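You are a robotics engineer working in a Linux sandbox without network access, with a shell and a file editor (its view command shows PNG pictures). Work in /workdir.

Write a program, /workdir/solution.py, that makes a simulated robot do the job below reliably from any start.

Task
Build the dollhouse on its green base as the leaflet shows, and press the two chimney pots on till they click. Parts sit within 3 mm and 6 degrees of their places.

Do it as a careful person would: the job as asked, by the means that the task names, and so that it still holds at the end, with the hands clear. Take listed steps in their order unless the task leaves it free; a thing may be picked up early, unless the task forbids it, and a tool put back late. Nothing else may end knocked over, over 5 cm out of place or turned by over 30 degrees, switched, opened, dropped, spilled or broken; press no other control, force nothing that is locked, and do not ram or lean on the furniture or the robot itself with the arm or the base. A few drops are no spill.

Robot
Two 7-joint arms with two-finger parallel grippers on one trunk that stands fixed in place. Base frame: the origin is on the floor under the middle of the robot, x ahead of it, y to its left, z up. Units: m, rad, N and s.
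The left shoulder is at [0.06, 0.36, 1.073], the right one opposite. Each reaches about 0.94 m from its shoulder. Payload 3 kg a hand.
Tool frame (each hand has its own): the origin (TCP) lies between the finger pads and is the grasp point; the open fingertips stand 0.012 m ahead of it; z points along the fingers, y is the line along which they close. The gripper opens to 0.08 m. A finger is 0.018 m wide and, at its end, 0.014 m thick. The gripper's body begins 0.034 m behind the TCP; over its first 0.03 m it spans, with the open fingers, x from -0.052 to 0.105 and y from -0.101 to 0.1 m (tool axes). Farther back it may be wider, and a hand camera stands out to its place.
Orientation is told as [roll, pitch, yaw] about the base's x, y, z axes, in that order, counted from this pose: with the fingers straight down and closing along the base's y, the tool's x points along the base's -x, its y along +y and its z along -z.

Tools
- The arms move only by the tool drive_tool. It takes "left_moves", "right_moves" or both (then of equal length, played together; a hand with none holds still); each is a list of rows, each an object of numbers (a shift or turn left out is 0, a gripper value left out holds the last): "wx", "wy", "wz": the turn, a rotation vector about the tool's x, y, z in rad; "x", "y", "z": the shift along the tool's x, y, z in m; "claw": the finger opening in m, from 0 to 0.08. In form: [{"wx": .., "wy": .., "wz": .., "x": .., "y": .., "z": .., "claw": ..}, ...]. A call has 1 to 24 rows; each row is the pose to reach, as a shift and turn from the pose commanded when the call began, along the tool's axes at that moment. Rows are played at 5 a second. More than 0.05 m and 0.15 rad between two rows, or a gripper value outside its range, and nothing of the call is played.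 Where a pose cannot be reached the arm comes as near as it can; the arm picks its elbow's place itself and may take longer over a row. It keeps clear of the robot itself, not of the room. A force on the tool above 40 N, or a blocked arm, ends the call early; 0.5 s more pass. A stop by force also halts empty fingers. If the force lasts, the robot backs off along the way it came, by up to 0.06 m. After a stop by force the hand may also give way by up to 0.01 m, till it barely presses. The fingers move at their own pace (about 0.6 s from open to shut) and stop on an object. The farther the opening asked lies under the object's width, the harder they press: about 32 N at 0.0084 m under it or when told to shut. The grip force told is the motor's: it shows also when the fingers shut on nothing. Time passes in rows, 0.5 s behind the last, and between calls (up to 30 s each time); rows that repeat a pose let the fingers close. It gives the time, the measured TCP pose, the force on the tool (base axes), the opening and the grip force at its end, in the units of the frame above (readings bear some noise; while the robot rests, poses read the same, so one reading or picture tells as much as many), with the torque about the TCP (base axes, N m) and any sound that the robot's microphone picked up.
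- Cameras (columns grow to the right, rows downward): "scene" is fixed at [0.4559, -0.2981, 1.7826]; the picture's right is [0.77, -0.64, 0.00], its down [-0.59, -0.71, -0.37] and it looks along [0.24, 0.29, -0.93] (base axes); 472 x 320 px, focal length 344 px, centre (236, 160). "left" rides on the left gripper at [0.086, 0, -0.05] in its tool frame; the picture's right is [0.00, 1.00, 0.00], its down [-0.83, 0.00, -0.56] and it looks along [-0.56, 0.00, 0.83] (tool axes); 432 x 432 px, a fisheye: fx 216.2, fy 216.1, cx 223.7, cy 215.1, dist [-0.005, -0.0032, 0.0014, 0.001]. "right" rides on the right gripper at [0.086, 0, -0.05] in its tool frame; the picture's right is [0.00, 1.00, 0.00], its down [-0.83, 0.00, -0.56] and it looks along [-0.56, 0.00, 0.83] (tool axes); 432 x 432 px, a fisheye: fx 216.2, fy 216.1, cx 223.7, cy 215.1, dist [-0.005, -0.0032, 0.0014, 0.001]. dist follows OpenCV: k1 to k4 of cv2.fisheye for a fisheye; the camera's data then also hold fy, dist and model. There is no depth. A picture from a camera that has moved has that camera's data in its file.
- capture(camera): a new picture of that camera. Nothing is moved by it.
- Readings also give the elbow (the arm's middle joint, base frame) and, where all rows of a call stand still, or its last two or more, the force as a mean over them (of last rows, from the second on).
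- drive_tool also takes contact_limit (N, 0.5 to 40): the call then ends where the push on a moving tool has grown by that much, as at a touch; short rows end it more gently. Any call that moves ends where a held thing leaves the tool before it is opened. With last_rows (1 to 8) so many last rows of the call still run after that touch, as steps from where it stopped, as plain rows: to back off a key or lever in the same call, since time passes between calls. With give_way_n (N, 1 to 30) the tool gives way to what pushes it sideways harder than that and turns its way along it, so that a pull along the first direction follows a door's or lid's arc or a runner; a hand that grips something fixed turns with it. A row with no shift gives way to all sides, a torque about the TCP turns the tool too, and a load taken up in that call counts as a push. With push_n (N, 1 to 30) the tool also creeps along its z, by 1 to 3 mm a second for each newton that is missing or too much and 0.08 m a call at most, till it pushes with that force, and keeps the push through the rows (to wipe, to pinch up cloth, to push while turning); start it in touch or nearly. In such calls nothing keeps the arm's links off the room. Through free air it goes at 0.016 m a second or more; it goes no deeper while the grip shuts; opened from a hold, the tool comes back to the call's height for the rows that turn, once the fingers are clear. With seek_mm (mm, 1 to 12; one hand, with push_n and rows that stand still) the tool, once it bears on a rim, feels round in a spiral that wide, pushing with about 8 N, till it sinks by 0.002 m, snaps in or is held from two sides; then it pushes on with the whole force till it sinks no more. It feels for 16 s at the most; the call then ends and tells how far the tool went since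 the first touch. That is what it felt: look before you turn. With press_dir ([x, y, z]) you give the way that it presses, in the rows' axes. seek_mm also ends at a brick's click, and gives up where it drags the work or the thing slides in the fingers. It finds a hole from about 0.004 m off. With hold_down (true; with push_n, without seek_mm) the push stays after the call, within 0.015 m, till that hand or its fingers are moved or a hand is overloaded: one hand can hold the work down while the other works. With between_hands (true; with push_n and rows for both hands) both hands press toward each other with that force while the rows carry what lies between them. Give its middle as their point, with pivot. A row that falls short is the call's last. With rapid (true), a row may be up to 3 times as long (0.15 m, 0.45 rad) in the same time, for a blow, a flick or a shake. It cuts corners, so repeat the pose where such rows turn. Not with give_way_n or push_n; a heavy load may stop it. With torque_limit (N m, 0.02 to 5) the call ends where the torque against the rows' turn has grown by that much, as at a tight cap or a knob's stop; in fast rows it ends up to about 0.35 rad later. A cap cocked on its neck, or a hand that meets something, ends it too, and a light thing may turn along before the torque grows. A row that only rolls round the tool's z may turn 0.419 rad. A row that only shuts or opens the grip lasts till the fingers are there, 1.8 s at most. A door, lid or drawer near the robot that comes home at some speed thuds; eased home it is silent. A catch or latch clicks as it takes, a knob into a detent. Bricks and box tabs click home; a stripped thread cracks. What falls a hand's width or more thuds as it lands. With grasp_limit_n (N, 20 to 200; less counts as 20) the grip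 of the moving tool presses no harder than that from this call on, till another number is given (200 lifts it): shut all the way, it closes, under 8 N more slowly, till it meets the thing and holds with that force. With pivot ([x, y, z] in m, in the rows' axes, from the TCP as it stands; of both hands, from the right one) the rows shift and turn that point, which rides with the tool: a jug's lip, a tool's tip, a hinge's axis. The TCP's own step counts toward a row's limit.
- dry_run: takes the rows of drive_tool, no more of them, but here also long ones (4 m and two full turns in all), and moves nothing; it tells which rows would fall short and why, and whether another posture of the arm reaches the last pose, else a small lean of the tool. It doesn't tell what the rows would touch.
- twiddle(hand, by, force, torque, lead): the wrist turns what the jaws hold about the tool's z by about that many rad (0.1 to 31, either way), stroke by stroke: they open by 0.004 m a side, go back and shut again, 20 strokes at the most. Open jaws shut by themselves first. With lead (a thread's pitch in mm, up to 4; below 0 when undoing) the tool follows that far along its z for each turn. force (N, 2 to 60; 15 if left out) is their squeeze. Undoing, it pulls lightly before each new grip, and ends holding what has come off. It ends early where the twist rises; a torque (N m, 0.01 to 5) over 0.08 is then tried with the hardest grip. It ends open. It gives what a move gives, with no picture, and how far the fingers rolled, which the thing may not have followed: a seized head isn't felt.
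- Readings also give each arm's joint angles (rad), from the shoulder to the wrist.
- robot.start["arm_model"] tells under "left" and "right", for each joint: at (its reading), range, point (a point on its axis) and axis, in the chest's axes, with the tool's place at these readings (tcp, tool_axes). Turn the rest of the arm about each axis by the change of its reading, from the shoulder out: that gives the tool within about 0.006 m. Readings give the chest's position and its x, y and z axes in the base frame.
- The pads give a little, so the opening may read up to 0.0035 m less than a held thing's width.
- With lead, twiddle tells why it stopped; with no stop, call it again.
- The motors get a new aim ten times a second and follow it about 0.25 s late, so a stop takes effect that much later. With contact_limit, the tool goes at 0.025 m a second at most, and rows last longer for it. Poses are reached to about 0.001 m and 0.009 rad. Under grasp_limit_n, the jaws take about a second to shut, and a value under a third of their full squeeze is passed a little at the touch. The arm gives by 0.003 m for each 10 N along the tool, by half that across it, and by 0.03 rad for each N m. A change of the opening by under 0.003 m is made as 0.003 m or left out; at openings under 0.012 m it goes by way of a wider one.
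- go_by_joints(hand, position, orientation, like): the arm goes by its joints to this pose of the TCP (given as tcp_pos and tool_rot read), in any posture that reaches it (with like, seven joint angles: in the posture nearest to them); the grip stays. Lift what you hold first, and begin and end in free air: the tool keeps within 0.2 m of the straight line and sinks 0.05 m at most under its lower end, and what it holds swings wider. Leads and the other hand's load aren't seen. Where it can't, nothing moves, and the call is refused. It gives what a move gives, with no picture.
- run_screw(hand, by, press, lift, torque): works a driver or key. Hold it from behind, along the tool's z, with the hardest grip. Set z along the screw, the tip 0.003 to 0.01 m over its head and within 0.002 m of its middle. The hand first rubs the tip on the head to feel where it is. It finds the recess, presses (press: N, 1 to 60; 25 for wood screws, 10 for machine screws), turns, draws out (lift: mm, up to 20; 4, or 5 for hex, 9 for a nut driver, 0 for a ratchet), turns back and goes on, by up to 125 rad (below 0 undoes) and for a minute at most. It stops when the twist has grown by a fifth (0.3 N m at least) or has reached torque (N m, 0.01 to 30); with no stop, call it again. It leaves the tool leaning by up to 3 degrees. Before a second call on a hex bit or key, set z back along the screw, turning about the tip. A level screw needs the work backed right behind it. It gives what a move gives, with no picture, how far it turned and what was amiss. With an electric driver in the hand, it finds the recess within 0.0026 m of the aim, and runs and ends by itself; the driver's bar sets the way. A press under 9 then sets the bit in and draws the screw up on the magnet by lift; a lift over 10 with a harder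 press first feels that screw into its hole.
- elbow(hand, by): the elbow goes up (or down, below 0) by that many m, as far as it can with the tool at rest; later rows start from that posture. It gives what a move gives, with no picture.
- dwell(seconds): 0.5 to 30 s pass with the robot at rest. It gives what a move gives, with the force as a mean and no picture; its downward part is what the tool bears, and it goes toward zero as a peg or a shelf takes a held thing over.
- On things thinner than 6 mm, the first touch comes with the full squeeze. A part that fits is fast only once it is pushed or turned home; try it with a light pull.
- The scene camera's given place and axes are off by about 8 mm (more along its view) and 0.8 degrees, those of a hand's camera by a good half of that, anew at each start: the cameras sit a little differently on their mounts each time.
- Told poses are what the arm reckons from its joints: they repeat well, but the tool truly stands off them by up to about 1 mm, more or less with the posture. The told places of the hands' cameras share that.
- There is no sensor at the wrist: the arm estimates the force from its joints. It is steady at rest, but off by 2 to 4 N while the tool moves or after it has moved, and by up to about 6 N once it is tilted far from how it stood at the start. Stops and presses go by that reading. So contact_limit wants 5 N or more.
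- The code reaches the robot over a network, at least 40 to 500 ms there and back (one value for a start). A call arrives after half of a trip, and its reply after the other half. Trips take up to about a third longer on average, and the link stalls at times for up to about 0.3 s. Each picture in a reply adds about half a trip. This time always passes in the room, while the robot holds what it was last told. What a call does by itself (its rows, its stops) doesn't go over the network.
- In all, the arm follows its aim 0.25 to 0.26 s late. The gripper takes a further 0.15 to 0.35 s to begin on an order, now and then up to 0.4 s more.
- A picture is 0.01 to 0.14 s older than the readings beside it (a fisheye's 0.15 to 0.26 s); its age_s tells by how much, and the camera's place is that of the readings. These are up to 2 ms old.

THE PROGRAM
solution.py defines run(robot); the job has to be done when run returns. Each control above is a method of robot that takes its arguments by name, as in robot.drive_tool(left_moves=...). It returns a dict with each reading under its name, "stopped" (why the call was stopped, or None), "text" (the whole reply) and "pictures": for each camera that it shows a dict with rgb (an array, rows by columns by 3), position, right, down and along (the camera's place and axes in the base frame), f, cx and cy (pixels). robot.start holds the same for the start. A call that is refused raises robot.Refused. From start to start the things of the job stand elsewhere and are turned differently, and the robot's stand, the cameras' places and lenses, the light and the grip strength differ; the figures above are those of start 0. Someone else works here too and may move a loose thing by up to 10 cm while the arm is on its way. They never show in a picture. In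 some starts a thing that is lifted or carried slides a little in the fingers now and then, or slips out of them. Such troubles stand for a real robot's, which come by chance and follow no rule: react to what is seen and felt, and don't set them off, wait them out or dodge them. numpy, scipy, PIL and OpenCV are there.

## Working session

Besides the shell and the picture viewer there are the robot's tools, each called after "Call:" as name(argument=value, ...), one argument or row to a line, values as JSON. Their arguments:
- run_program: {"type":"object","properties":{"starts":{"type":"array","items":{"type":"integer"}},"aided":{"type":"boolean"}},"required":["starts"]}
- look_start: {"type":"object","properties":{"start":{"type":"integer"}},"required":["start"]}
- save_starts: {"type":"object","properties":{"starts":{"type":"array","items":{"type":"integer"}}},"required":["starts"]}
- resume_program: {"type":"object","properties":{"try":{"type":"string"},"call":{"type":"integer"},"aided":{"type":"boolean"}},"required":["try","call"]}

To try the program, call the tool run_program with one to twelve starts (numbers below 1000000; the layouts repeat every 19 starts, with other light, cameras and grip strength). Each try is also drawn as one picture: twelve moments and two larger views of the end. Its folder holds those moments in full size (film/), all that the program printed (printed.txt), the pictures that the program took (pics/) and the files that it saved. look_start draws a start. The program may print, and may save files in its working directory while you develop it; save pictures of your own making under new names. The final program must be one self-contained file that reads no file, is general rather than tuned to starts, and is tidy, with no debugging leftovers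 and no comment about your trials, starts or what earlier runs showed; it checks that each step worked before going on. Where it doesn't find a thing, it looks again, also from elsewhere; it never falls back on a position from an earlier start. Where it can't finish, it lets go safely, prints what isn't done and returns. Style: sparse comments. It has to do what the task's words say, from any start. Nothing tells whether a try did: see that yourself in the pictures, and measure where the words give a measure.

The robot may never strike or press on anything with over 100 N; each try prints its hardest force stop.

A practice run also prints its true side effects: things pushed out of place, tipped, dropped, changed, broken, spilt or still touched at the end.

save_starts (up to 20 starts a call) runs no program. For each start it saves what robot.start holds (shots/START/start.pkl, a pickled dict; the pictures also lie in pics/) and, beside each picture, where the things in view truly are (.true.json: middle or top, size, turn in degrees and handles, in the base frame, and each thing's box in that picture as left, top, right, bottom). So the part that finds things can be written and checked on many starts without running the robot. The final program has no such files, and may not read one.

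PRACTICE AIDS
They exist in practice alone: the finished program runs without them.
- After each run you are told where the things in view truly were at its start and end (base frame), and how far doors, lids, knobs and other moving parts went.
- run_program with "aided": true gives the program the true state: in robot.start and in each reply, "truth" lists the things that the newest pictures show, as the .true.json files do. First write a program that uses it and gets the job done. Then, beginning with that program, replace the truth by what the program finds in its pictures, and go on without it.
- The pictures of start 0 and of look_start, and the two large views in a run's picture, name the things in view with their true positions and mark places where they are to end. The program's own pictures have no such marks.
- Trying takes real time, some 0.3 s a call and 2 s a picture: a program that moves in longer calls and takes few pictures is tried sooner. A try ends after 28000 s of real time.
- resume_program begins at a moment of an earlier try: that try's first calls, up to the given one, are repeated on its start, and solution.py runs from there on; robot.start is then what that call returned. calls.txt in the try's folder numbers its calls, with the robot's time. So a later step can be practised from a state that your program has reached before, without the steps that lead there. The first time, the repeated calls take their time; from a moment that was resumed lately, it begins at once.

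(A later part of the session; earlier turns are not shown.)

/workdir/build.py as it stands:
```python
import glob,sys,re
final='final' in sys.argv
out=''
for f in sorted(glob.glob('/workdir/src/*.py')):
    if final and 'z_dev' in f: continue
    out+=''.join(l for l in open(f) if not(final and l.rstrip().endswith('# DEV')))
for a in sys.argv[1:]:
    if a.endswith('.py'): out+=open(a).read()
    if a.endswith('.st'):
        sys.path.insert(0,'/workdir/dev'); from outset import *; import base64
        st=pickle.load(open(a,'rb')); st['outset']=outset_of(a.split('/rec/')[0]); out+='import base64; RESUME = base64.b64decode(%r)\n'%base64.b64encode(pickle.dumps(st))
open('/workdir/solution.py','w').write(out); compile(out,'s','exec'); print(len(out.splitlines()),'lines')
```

```bash
cd /workdir; cat src/e_plan.py
```

```text
# ---------------------------------------------------------------- planning

DOWN = np.diag([-1.0, 1.0, -1.0])
WRIST_REACH = 0.718


def hand_axes(heading, lean=(0, 0)):
    """The camera stands out toward the heading; the fingers lean toward lean, by its length."""
    return rot([lean[1], -lean[0], 0]) @ rot((heading + np.pi) * UP) @ DOWN


PALM = np.vstack([lattice((-21, 21), (-102, 102), (-34, -34))]
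                 + [lattice((-x, x), (-102, 102), (z, z), step=7) for x, z in ((25, -48), (28, -68), (32, -95))]
                 + [lattice((-52, -30), (-22, 22), (-85, -48), step=8), lattice((68, 105), (-17, 17), (-72, -36), step=8),
                    lattice((30, 68), (-10, 10), (-62, -62), step=8), lattice((-45, 45), (-45, 45), (-170, -110), step=15)])
HULL = np.vstack([PALM[::5], lattice((-9, 9), (-54, 54), (12, 12), step=18)])
WRIST = unit(lattice((-1, 1), (-1, 1), (-1, 0), step=0.3)) * 0.065


def finger_points(opening):
    one = np.vstack([lattice((-9, 9), (0, y), (z, z), step=5) for y, z in
                     ((14, 12), (14, 6), (14, 0), (14, -6), (17, -12), (21, -19), (24, -26))]) + [0, opening / 2, 0]
    return np.vstack([one, one * [1, -1, 1]])


def hand_shape(opening):
    """The fingers with a margin and the palm, to mask them in pictures."""
    outline = ((-0.3, 13.5), (16, 13.5), (27, -25), (27, -36), (-0.3, -36))
    return Shape([Solid('other', [(x, s * (opening / MM / 2 + y), z) for x in (-11, 11) for y, z in outline])
                  for s in SIDES] + [box('other', (-21, 21), (-102, 102), (-120, -34))])


def wrist_of(shoulder, T):
    flange = T[:3, 3] - 0.207 * T[:3, 2]
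    out = flange - shoulder
    return flange - 0.088 * unit(out - T[:3, 2] * (out @ T[:3, 2]))


def stretch(arm, T):
    return norm(wrist_of(arm.shoulder, T) - arm.shoulder)


def within_reach(arm, T):
    """The pose, drawn in toward the shoulder if the arm is too short for it."""
    out = wrist_of(arm.shoulder, T) - arm.shoulder
    excess = norm(out[:2]) - np.sqrt(WRIST_REACH ** 2 - out[2] ** 2)
    return shifted(T, -max(excess, 0) * unit(out * [1, 1, 0]))


def forearm_of(out):
    """The forearm's line with the elbow up, for a wrist that stands so far out from the shoulder."""
    side = unit(np.array([-out[1], out[0], 0]))
    return rot(side * (np.arccos(min((0.0476 + out @ out) / (0.7856 * norm(out)), 1)) + 0.21)) @ unit(out), side


def wrist_bend(arm, T):
    """How far the hand hangs down from the forearm's line; near zero the wrist may flip over."""
    forearm, side = forearm_of(wrist_of(arm.shoulder, T) - arm.shoulder)
    return np.arctan2(np.cross(forearm, T[:3, 2]) @ side, forearm @ T[:3, 2]) + abs(T[:3, 2] @ side)


def wrist_strain(arm, T):
    """A cost that grows as the wrist's joints near their limits, for a hand that may point anywhere."""
    z, out = T[:3, 2], wrist_of(arm.shoulder, T) - arm.shoulder
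    for _ in range(3):
        forearm, side = forearm_of(out)
        across = unit(forearm - z * (forearm @ z))
        out = T[:3, 3] - 0.207 * z - 0.088 * across - arm.shoulder
    heading = arm.split(T)[3] - np.arctan2(out[1], out[0])
    twist = heading + wrap(np.arctan2(across @ T[:3, 1], across @ T[:3, 0]) - heading) - arm.easy_heading
    roll, bend = np.arctan2(z @ side, z @ np.cross(side, forearm)), np.arccos(forearm @ z)
    return strain(arm, T) + 6 * (max(abs(roll) - 1.5, 0) + max(0.6 - bend, 0) + max(abs(twist) - 1.8, 0))


def gap(points, bodies):
    """The least distance of the points from the bodies, counted up to 3 cm."""
    least = 0.03
    for body in bodies:
        local, shape = apply(inv(body.T), points), body.shape
        local = local[((local > shape.low - least) & (local < shape.high + least)).all(1)]
        if len(local):
            least = min(least, shape.distance(local).min())
    return least


def hand_gap(arm, T, opening, part, world):
    others = [b for b in world if b is not part]
    bulk = np.vstack([apply(T, PALM), wrist_of(arm.shoulder, T) + WRIST])
    fingers = apply(T, finger_points(opening))
    return min(gap(bulk, others) - 2 * MM, gap(fingers, others), fingers[:, 2].min() - TABLE, bulk[:, 2].min() - TABLE)


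class Grasp:
    """A hand pose on a part, the part's width there and the play to come and go with (mm)."""

    def __init__(self, pose, width, play, cost, turn=0.0):
        self.pose, self.approach = pose, flat(*pose[:3, 3], turn) @ frame(R=pose[:3, :3])
        self.width, self.opening, self.cost = width * MM, min((width + play) * MM, 0.08), cost


def from_above(point, heading, lean, width, play, cost=0.0, turn=0.0):
    pose = frame(np.array(point) * MM, hand_axes(np.radians(heading), np.radians(lean)))
    return Grasp(pose, width, play, cost + norm(np.radians(lean)) ** 2 * 4 + abs(turn) / 4, np.radians(turn))


@functools.lru_cache(None)
def grasps_for(shape):
    """The grasps with which a part can be set into the house."""
    leans = range(0, 65, 5)
    if shape is STAIRS:
        places = ((17, 38, 0), (11, 32, 0.3), (19, 50, 1.5), (13, 42, 1.5), (5, 33, 1.5), (-4, 24, 2), (-8, 30, 2.3))
        return [from_above((0, y, z), 90, (0, a), 26, 22 + abs(turn), cost, turn)
                for a in leans for turn in (0, -12, 12, -22, 22) for y, z, cost in places]
    if shape in (DOOR_WALL, WINDOW_WALL):
        return ([from_above((0, 2, z), 90, (0, a), 59, 14, abs(a - 20) / 30 + (z - 55) / 4) for a in leans for z in (55, 60)]
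                + [from_above((14 * s, 0, 62), 90 - 90 * s, (a * s, 0), 8, 14, 15) for s in SIDES for a in (0, 15)])
    if shape in (DOOR, WINDOW):
        return [from_above((0, 0, shape.high[2] / MM - 1), 90, (0, a), 44, 14, abs(a - 20) / 30) for a in range(0, 45, 3)]
    if shape in (SIDE_WALL, INNER_WALL):
        return [from_above((0, y, z), 90, (0, a), 8, 14, abs(y + 8) / 20 + abs(a - 15) / 30 + (z - 56) / 4)
                for a in leans for y in (-8, -16, -24, -32) for z in (56, 61)]
    if shape is FLOOR:
        return ([from_above((27, -35.85, 11), 0, (-a, 0), 36.3, 13) for a in (0, 5, 10, 15, -5, -10, -15)]
                + [from_above((71, y, 12 if a else 11), 90, (0, a), 58, 13, 2) for y in (3, -4) for a in (0, 10, 20, 30)])
    if shape is ROOF:
        return ([from_above((0, 0, 61.5), 90, (0, a), 60, 12, abs(a - 20) / 30) for a in leans[:8]]
                + [from_above((0, 0, 58), 180, (-a, 0), 8, 14, 3) for a in leans[:5]])
    return [from_above((0, 0, z), 0, (a, 0), 16, 20, abs(a - 20) / 30 + cost) for a in leans for z, cost in ((19, 0), (26, 4))]


def strain(arm, T):
    """A cost that grows as the arm straightens or its wrist nears a limit."""
    reach, heading = stretch(arm, T), arm.split(T)[3]
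    out = T[:3, 3] - arm.shoulder
    twist = abs(heading - np.arctan2(out[1], out[0]) - arm.easy_heading)
    if reach > WRIST_REACH or twist > 2.4:
        return np.inf
    return (max(reach - 0.685, 0) / 0.012) ** 2 + 4 * max(twist - 1.9, 0) + 6 * max(0.3 - wrist_bend(arm, T), 0)


def tightness(room):
    return (max(0.006 - room, 0) / 0.002) ** 2 + 20 * (room < 0.5 * MM) if room > -1.5 * MM else np.inf


Plan = collections.namedtuple('Plan', 'cost grasp hold')
NO_PLAN = Plan(np.inf, None, None)


def cheapest(plans, extra, enough=1000):
    """The plan that is best once an extra cost is added, which is slow to reckon."""
    found = [NO_PLAN]
    for cost, grasp, hold in sorted(plans, key=lambda p: p[0]):
        if cost >= min(p.cost for p in found) or len(found) > enough:
            break
        cost += extra(grasp, hold)
        found += [Plan(cost, grasp, hold)] * bool(cost < np.inf)
    return min(found, key=lambda p: p.cost)


def repeat_cost(part, hold):
    """A cost for holds that are like those which have failed."""
    cosines = [(hold * failed)[:3, :2].sum(0) for failed in part.failed_holds if norm((hold - failed)[:3, 3]) < 0.015]
    return sum(20 * (max(x, 0) ** 4 + y ** 4) for x, y in cosines)


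def facing(arm, part, seat):
    """A round part's seat is turned so that a grasp's lean points away from the shoulder."""
    out = seat[:3, 3] - arm.shoulder
    return flat(*seat[:3, 3], np.arctan2(out[1], out[0])) if part is POT else seat


def holds_for(part):
    """Each grasp with its cost and its hand pose on the part, for each way round that the part may go."""
    spins = symmetries(part.shape)
    if part.shape is ROOF or not (part.stray or part.shape is POT):
        spins = spins[:1]
    return [(grasp.cost, grasp, spin @ grasp.approach) for grasp in grasps_for(part.shape) for spin in spins]


def approach(T, by=0.03):
    """The hand comes straight down to this pose, and from there slides its pads along the part."""
    return shifted(T, by * unit(UP - T[:3, 1] * T[2, 1]))


def plan_grasp(arm, part, goal, world):
    """The best grasp that is in reach and in the clear both at the part and where it is let go."""
    goal = facing(arm, part.shape, goal)

    def crowding(grasp, hold):
        poses = [part.T @ hold, goal @ grasp.pose] + [approach(part.T @ hold, by) for by in (0.015, 0.03)] * part.stray
        return tightness(min(gap(apply(hold, PALM), [Body('', part.shape)]),
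                             *(hand_gap(arm, T, grasp.opening, part, world) for T in poses)))

    return cheapest([(cost + repeat_cost(part, hold) + strain(arm, part.T @ hold) + strain(arm, goal @ grasp.pose), grasp, hold)
                     for cost, grasp, hold in holds_for(part) if (part.T @ hold)[2, 2] < -0.4], crowding)


def outlook(arm, spot, eye):
    """A hand pose that shows the spot from about the eye's place."""
    out, heading = unit((spot - arm.shoulder) * [1, 1, 0]), arm.split(arm.T)[3]

    def option(back, turn, lean):
        T = arm.viewpoint(eye - back * out, turn, lean * out[:2])
        sight = unit(spot - eye + back * out) @ T[:3, :3] @ unit(np.array([-0.35, 0, 1]))
        return strain(arm, T) + 40 * back - 30 * sight + 12 * max(0.45 - wrist_bend(arm, T), 0) + abs(turn - heading) / 2, T

    return min(itertools.starmap(option, itertools.product(
        (0, 0.03, 0.06, 0.1, 0.15, 0.22, 0.3), arm.easy_heading + np.arange(-2.4, 2.5, 0.4), np.arange(0, 0.7, 0.15))),
        key=lambda o: o[0])[1]


def outline_gap(body, T, other):
    """The gap between the footprints of a body at pose T and another body."""
    corners = [apply(pose, [(x, y, 0) for x in (s.low[0], s.high[0]) for y in (s.low[1], s.high[1])])[:, :2]
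               for pose, s in ((T, body.shape), (other.T, other.shape))]
    a, b = (c @ np.hstack([T[:2, :2], other.T[:2, :2]]) for c in corners)
    return max((a.min(0) - b.max(0)).max(), (b.min(0) - a.max(0)).max())


def site_strain(left, right, T):
    """How far the arms have to stretch for the farthest steps with the base at T."""
    reaches = [stretch(left, T @ frame((0.048, 0.046, 0.104), hand_axes(np.pi / 2, (0, 0.5)))),
               stretch(left, T @ frame((0, 0.048, 0.078), hand_axes(np.pi / 2, (0, 0.5)))),
               stretch(left, T @ frame((0.091, -0.028, 0.08), hand_axes(np.pi / 2, (0, 0.5)))),
               stretch(right, T @ frame((0.027, -0.036, 0.1), hand_axes(0))) - 0.01,
               stretch(right, facing(right, POT, T @ frame((-0.068, 0, 0.25))) @ frame(R=hand_axes(0, (0.5, 0))))]
    return np.log(np.exp(np.array(reaches) / 0.005).sum()) * 0.005


def plan_site(left, right, base, world):
    """Poses that slide the base to where both arms reach all of the house and the floors stay free."""
    others = [b for b in world if not b.carrier and b is not base]
    palms = [apply(b.T @ grasps_for(FLOOR)[0].pose, PALM) for b in others if b.shape is FLOOR]
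    palms = np.vstack([np.zeros((1, 3))] + [p[p[:, 2] < TABLE + 0.1] for p in palms])

    def cost(T):
        room = min(outline_gap(base, T, b) for b in others)
        walls = [Body('', SIDE_WALL, T @ frame((x, -0.004, 0.018))) for x in (-0.091, 0, 0.091)]
        return (max(site_strain(left, right, T), 0.665) + 0.05 * norm(T[:2, 3] - base.T[:2, 3])
                + 0.02 * abs(wrap(yaw_of(T) - yaw_of(base.T))) + 3 * max(0.006 - room, 0)
                + 3 * max(0.009 - gap(palms, walls), 0) + max(-2.0 - yaw_of(T), 0))

    path, least = [base.T], cost(base.T)
    steps = [s for s in itertools.product((-2 * MM, 0, 2 * MM), (-2 * MM, 0, 2 * MM), (-0.015, 0, 0.015)) if any(s)]
    while True:
        T = path[-1]
        options = [flat(T[0, 3] + dx, T[1, 3] + dy, T[2, 3], yaw_of(T) + turn) for dx, dy, turn in steps]
        costs = [cost(option) for option in options]
        if min(costs) > least - 1e-5:
            return path
        path, least = path + [options[np.argmin(costs)]], min(costs)


# ---------------------------------------------------------------- turning a fallen part in two hands

MEETING = np.array([0.62, 0.0, 1.08])
TURNS = Rotation.random(4000, RANDOM).as_matrix()
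# closing axis, width, and the places (xs, ys, zs) between pairs of faces
SHORT_PINCHES = [(0, 8, [0], (-37, -18, 18, 37), (8, 35, 62)), (2, 70, [0], (-15, 15), [35]), (1, 32, [0], (-29, 29), (10, 36))]
LONG_PINCHES = [(1, 8, (-80, -20, 20, 80), [0], (8, 62)), (0, 59, [0], [0], (46, 60)), (2, 70, (-18, 18), [0], [35]),
                (2, 30, (-48, 48), [0], [15]), (2, 10, [-48], [0], [5]), (0, 28.5, (-80.75, 80.75), [0], (42, 60))]
PINCHES = {
    SIDE_WALL: SHORT_PINCHES, INNER_WALL: SHORT_PINCHES, DOOR_WALL: LONG_PINCHES, WINDOW_WALL: LONG_PINCHES,
    WINDOW: [(0, 44, [0], [0], (3, 18, 33)), (1, 15, (-14, 0, 14), [0], (4, 32)), (2, 44, (-12, 12), [0], [18])],
    DOOR: [(0, 44, [0], [0], (5, 28, 51)), (1, 15, (-14, 0, 14), [0], (4, 28, 52)), (2, 64, (-12, 12), [0], [28])],
    STAIRS: [(0, 26, [0], (-18, 0, 22), [9]), (0, 26, [0], [22], (30, 52)), (1, 63, [0], [0], [3]),
             (2, 69, [0], [30], [34.5]), (2, 39.4, [0], [-7], [19.7])],
    FLOOR: [(2, 9, (-45, 0, 60), (-42, 42), [4.5]), (1, 36.3, [27], [-35.85], [4.5]), (1, 22.2, [27], [42.9], [4.5]),
            (0, 58, [71], [7], [4.5])],
    ROOF: [(0, 60, [0], [0], [55]), (1, 8, (-20, 0, 20), [0], [55]), (1, 22, (-68, 68), [0], [51])],
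    POT: [(0, 16, [0], [0], (-1, 4, 12))],
}


@functools.lru_cache(None)
def pinches(shape, step, depths, slack=0):
    """Grasps from all sides, more or less deep. With slack the fingers come askew and turn the part as they shut."""
    grasps, part = [], [Body('', shape)]
    skews = [slack * unit(np.array([x, 0, z])) for x in (-1, 0, 1) for z in (-1, 0, 1) if bool(x or z) == bool(slack)]
    for axis, width, *places in PINCHES[shape]:
        pads = np.vstack([lattice((-4, 4), [side * (width / 2 - 0.5)] * 2, (-6, 6)) for side in SIDES])
        for point, side, angle, back in itertools.product(itertools.product(*places), SIDES, range(0, 360, step), depths):
            y = side * np.eye(3)[axis]
            z = rot(np.radians(angle) * y) @ np.roll(y, 1)
            pose = frame((point - back * z) * MM, np.column_stack([np.cross(y, z), y, z]))
            grasp = Grasp(pose, width, 16 + 35 * slack, back / 3 + 40 * norm(pose[:3, 3] - shape.middle))
            if (width + 70 * slack < 80 and shape.distance(apply(pose, pads)).reshape(2, -1).min(1).max() < 0.2 * MM
                    and gap(apply(pose, finger_points(grasp.width + 2 * MM)), part) > 0.8 * MM
                    and gap(apply(pose, PALM), part) > 4 * MM):
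                grasps += [(grasp.cost, grasp, pose @ frame(R=rot(skew))) for skew in skews]
    return grasps


def endings(arm, part, goal, world):
    """The best holds with which the arm could set the part at the goal."""
    goal = facing(arm, part.shape, goal)
    costs = {grasp: strain(arm, goal @ grasp.pose) + tightness(hand_gap(arm, goal @ grasp.pose, grasp.opening, part, world))
             for grasp in grasps_for(part.shape)}
    plans = [(cost + costs[grasp], grasp, hold) for cost, grasp, hold in holds_for(part)
             if costs[grasp] < 25 and np.allclose(grasp.approach, grasp.pose)]
    return sorted(plans, key=lambda p: p[0])[:400 if part.shape is POT else 30]


def hands_gap(A, opening_a, B, opening_b):
    (fingers_a, palm_a), (fingers_b, palm_b) = ((apply(T, finger_points(opening)), apply(T, PALM))
                                                for T, opening in ((A, opening_a), (B, opening_b)))
    return min(cKDTree(a).query(b, distance_upper_bound=0.03)[0].min() - margin for a, b, margin in (
        (fingers_a, fingers_b, 2 * MM), (fingers_a, palm_b, 7 * MM), (palm_a, fingers_b, 7 * MM), (palm_a, palm_b, 14 * MM)))


def meetings(giver, held, taker, hold):
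    """Poses of the part for a hand-over with their costs, the best first."""
    hands = ((giver, held), (taker, hold))
    askew = sum(1 - TURNS @ pose[:3, 2] @ unit(np.array([0.3, -0.7 * arm.sign, -0.65])) for arm, pose in hands)
    poses = [(askew[k], frame(MEETING, TURNS[k]) @ frame(-held[:3, 3])) for k in np.argsort(askew)[:60]]
    return sorted(((8 * cost + sum(wrist_strain(arm, T @ pose) for arm, pose in hands), T) for cost, T in poses), key=lambda m: m[0])


def plan_handover(part, giver, held, opening, taker, options, onward=lambda grasp: 0):
    """The best of the taker's holds while the giver has its own."""
    def meeting(grasp, hold):
        room = hands_gap(held, opening, hold, grasp.opening) if held[:3, 2] @ hold[:3, 2] < 0.5 else 0
        if room < 1.5 * MM:
            return np.inf
        return max(0.008 - room, 0) / MM + max(meetings(giver, held, taker, hold)[0][0] - 3, 0) + onward(grasp)

    return cheapest([(cost + repeat_cost(part, hold), grasp, hold) for cost, grasp, hold in options], meeting, 4)


def plan_pinch(arm, part, world, slack, onward):
    """The best way for the arm to take up a part as it lies."""
    def crowding(grasp, hold):
        room, T = np.inf, part.T @ hold
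        for pose in (T, approach(T, 0.012), approach(T), shifted(approach(T), 0.025 * UP)):
            room = min(room, hand_gap(arm, pose, grasp.opening, None, world))
            if room < -0.5 * MM:
                return np.inf
        return tightness(room + 2 * MM) + onward(grasp)

    return cheapest([(cost + 30 * slack + repeat_cost(part, hold) + strain(arm, T) + 6 * (1 + T[2, 2]), grasp, hold)
                     for cost, grasp, hold in pinches(part.shape, 15, (0, 5, 9, 13, 17), slack)
                     for T in [part.T @ hold] if T[2, 2] < -0.45], crowding, 25)


def way_out(arm, world):
    """Hand poses after which the load lifts without taking anything along: upright in its holes, or slid clear."""
    part, others = arm.load, [b for b in world if b is not arm.load]
    pegs = part.shape.corners[part.shape.corners[:, 2] < -6 * MM]
    if part.T[2, 2] > 0.9 and gap(apply(part.T, pegs), others) < -3 * MM:
        return [flat(*part.T[:3, 3], yaw_of(part.T)) @ inv(part.T) @ arm.T]
    points = np.vstack([apply(part.T, part.shape.points), apply(arm.T, np.vstack([finger_points(arm.width), PALM[::3]]))])
    points = points[np.min([b.distance(points) for b in others], axis=0) > 0]

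    def snag(way):
        path = np.vstack([np.linspace(0, way, int(norm(way) / 0.004) + 1), way + np.outer(np.arange(0, 0.1, 0.004), UP)])
        return -gap((points + path[:, None] + 3 * MM * UP).reshape(-1, 3), others)

    for length in (0, 0.01, 0.02, 0.04, 0.06):
        way = min((rot(k * np.pi / 6 * UP)[0] * length for k in range(12 if length else 1)), key=snag)
        if snag(way) < 2 * MM:
            return [shifted(arm.T, by + 3 * MM * UP) for by in (0, way)]
    return [arm.T]


def outside(point):
    """How far a point lies outside the part of the table where the hands work with ease."""
    return norm(point[:2] - np.clip(point[:2], (0.63, -0.48), (0.86, 0.37)))


def free_ways(arms, part, world):
    """Shifts along which a part can slide, the ones after which it is easiest to take first."""
    others, points, ways = [b for b in world if b is not part], apply(part.T, part.shape.points), []
    tilt = np.tan(np.arccos(min(abs(part.T[2, :3]).max(), 1)))
    touching = min(gap(points, others), 0) - 1.5 * MM
    for turn, length in itertools.product(np.arange(12) * np.pi / 6, (0.02, 0.04)):
        slopes = (length * np.array([np.cos(turn), np.sin(turn), climb]) for climb in (0, tilt))
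        way = next((w for w in slopes if all(gap(points + k * w, others) > touching for k in (0.25, 0.5, 0.75, 1))), None)
        if way is not None and outside(middle_of(part) + way) < max(outside(middle_of(part)), 0.03):
            moved = Body('', part.shape, shifted(part.T, way))
            arm = min(arms, key=lambda a: norm(middle_of(moved) - a.shoulder))
            ease = plan_pinch(arm, moved, others + [moved], 0, lambda grasp: 0).cost
            ways.append((min(ease, 40) + 150 * norm(way) + 200 * way[2] + 500 * outside(middle_of(moved)), way))
    return [way for _, way in sorted(ways, key=lambda w: w[0])]


def plan_drag(arm, part, way, world):
    """A pose for the shut fingers on top of a part, from which they can draw it along."""
    middle, fingers = middle_of(part), finger_points(0)
    rays = unit(middle + lattice((-90, 90), (-90, 90), (0, 0), step=5) * part.shape.radius / 0.09 - (middle + UP))
    reach, _, normal = part.shape.cast(apply(inv(part.T), middle + UP), rays @ part.T[:3, :3])
    level = np.isfinite(reach) & (normal @ part.T[2, :3] > 0.8)
    spots = RANDOM.permutation(middle + UP + rays[level] * reach[level, None])[:60]
    out, plans = unit(middle - arm.shoulder)[:2], []
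    for heading, lean, side in itertools.product(arm.easy_heading + np.arange(-2.4, 2.5, 0.4), (0, 0.3, 0.6, 0.85), (0, -1, 1)):
        R = hand_axes(heading, lean * unit(out))
        points = fingers @ R.T
        tip = points[points[:, 2] < points[:, 2].min() + MM].mean(0) + side * 0.01 * R[:, 1] * (not lean)
        plans += [(100 * norm(np.cross(spot - middle, unit(way))) + 2 * lean + abs(side), None, frame(spot - tip, R)) for spot in spots]

    def crowding(_, T):
        ends = T, shifted(T, way)
        cost = sum(strain(arm, end) for end in ends)
        if cost == np.inf or gap(np.vstack([apply(T, fingers), apply(T, PALM) - 5 * MM * UP]), [part]) < -1.5 * MM:
            return np.inf
        return cost + tightness(min(hand_gap(arm, end, 0, part, world) for end in ends))

    return cheapest(plans, crowding, 20)


def plan_rest(arm, part, world):
    """A hand pose that lays the load low on a flat top, clear of other things."""
    held, shape, plans = inv(part.T) @ arm.T, part.shape, []
    spots = [(None, np.array([x, y, TABLE])) for x in (0.65, 0.7, 0.75, 0.8) for y in np.arange(-0.42, 0.4, 0.06)]
    spots += [(b, apply(b.T, (x, 0, b.shape.high[2]))) for b in world for x in (-0.06, -0.03, 0, 0.03, 0.06)
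              if b.shape in (FLOOR, LONG_RACK, SHORT_RACK) and not (b.carrier or b.stray)]
    for (top, spot), yaw, R in itertools.product(spots, np.arange(3) * np.pi / 6, RIGHT_ANGLES):
        height = -((shape.corners - shape.middle) @ R[2]).min()
        T = flat(*spot + (height + MM) * UP, yaw) @ frame(R=R) @ frame(-shape.middle) @ held
        if T[2, 2] < -0.3:
            plans.append((100 * height + 6 * T[2, 2] + 20 * norm(spot[:2] - MEETING[:2]) + strain(arm, T), top, T))

    def crowding(top, T):
        room = gap(apply(T @ inv(held), shape.points), [b for b in world if b not in (top, part)])
        return tightness(min(room, hand_gap(arm, T, arm.grasp.opening, part, world))) - room / 0.005 + 6

    return cheapest(plans, crowding, 20).hold
```

```bash
cd /workdir; python build.py; grep -c inject solution.py; tail -5 solution.py
```

```text
2161 lines
0
        st = pickle.loads(RESUME); _restore(b, st); DEV['calls'] = st['calls']; _outset(b, *st['outset'])
        b.right.easy_joints = [0.276, -0.171, 0.098, 2.344, 0.021, 0.969, 0.36]; b.left.easy_joints = [0.162, 0.031, 0.094, 2.269, -0.005, 0.841, 0.258]
        if 'lost' in st: part = (b.scene.loose + b.scene.riders)[st['lost'][0]]; part.rest = part.T; b.search(part, st['lost'][1]); a = b.steps[0].arm; a.grasp = grasps_for(part.shape)[5]; b.fell_home(b.steps[0], a, part) and b.steps.pop(0)
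        return True
RESUME = TEST = None
```

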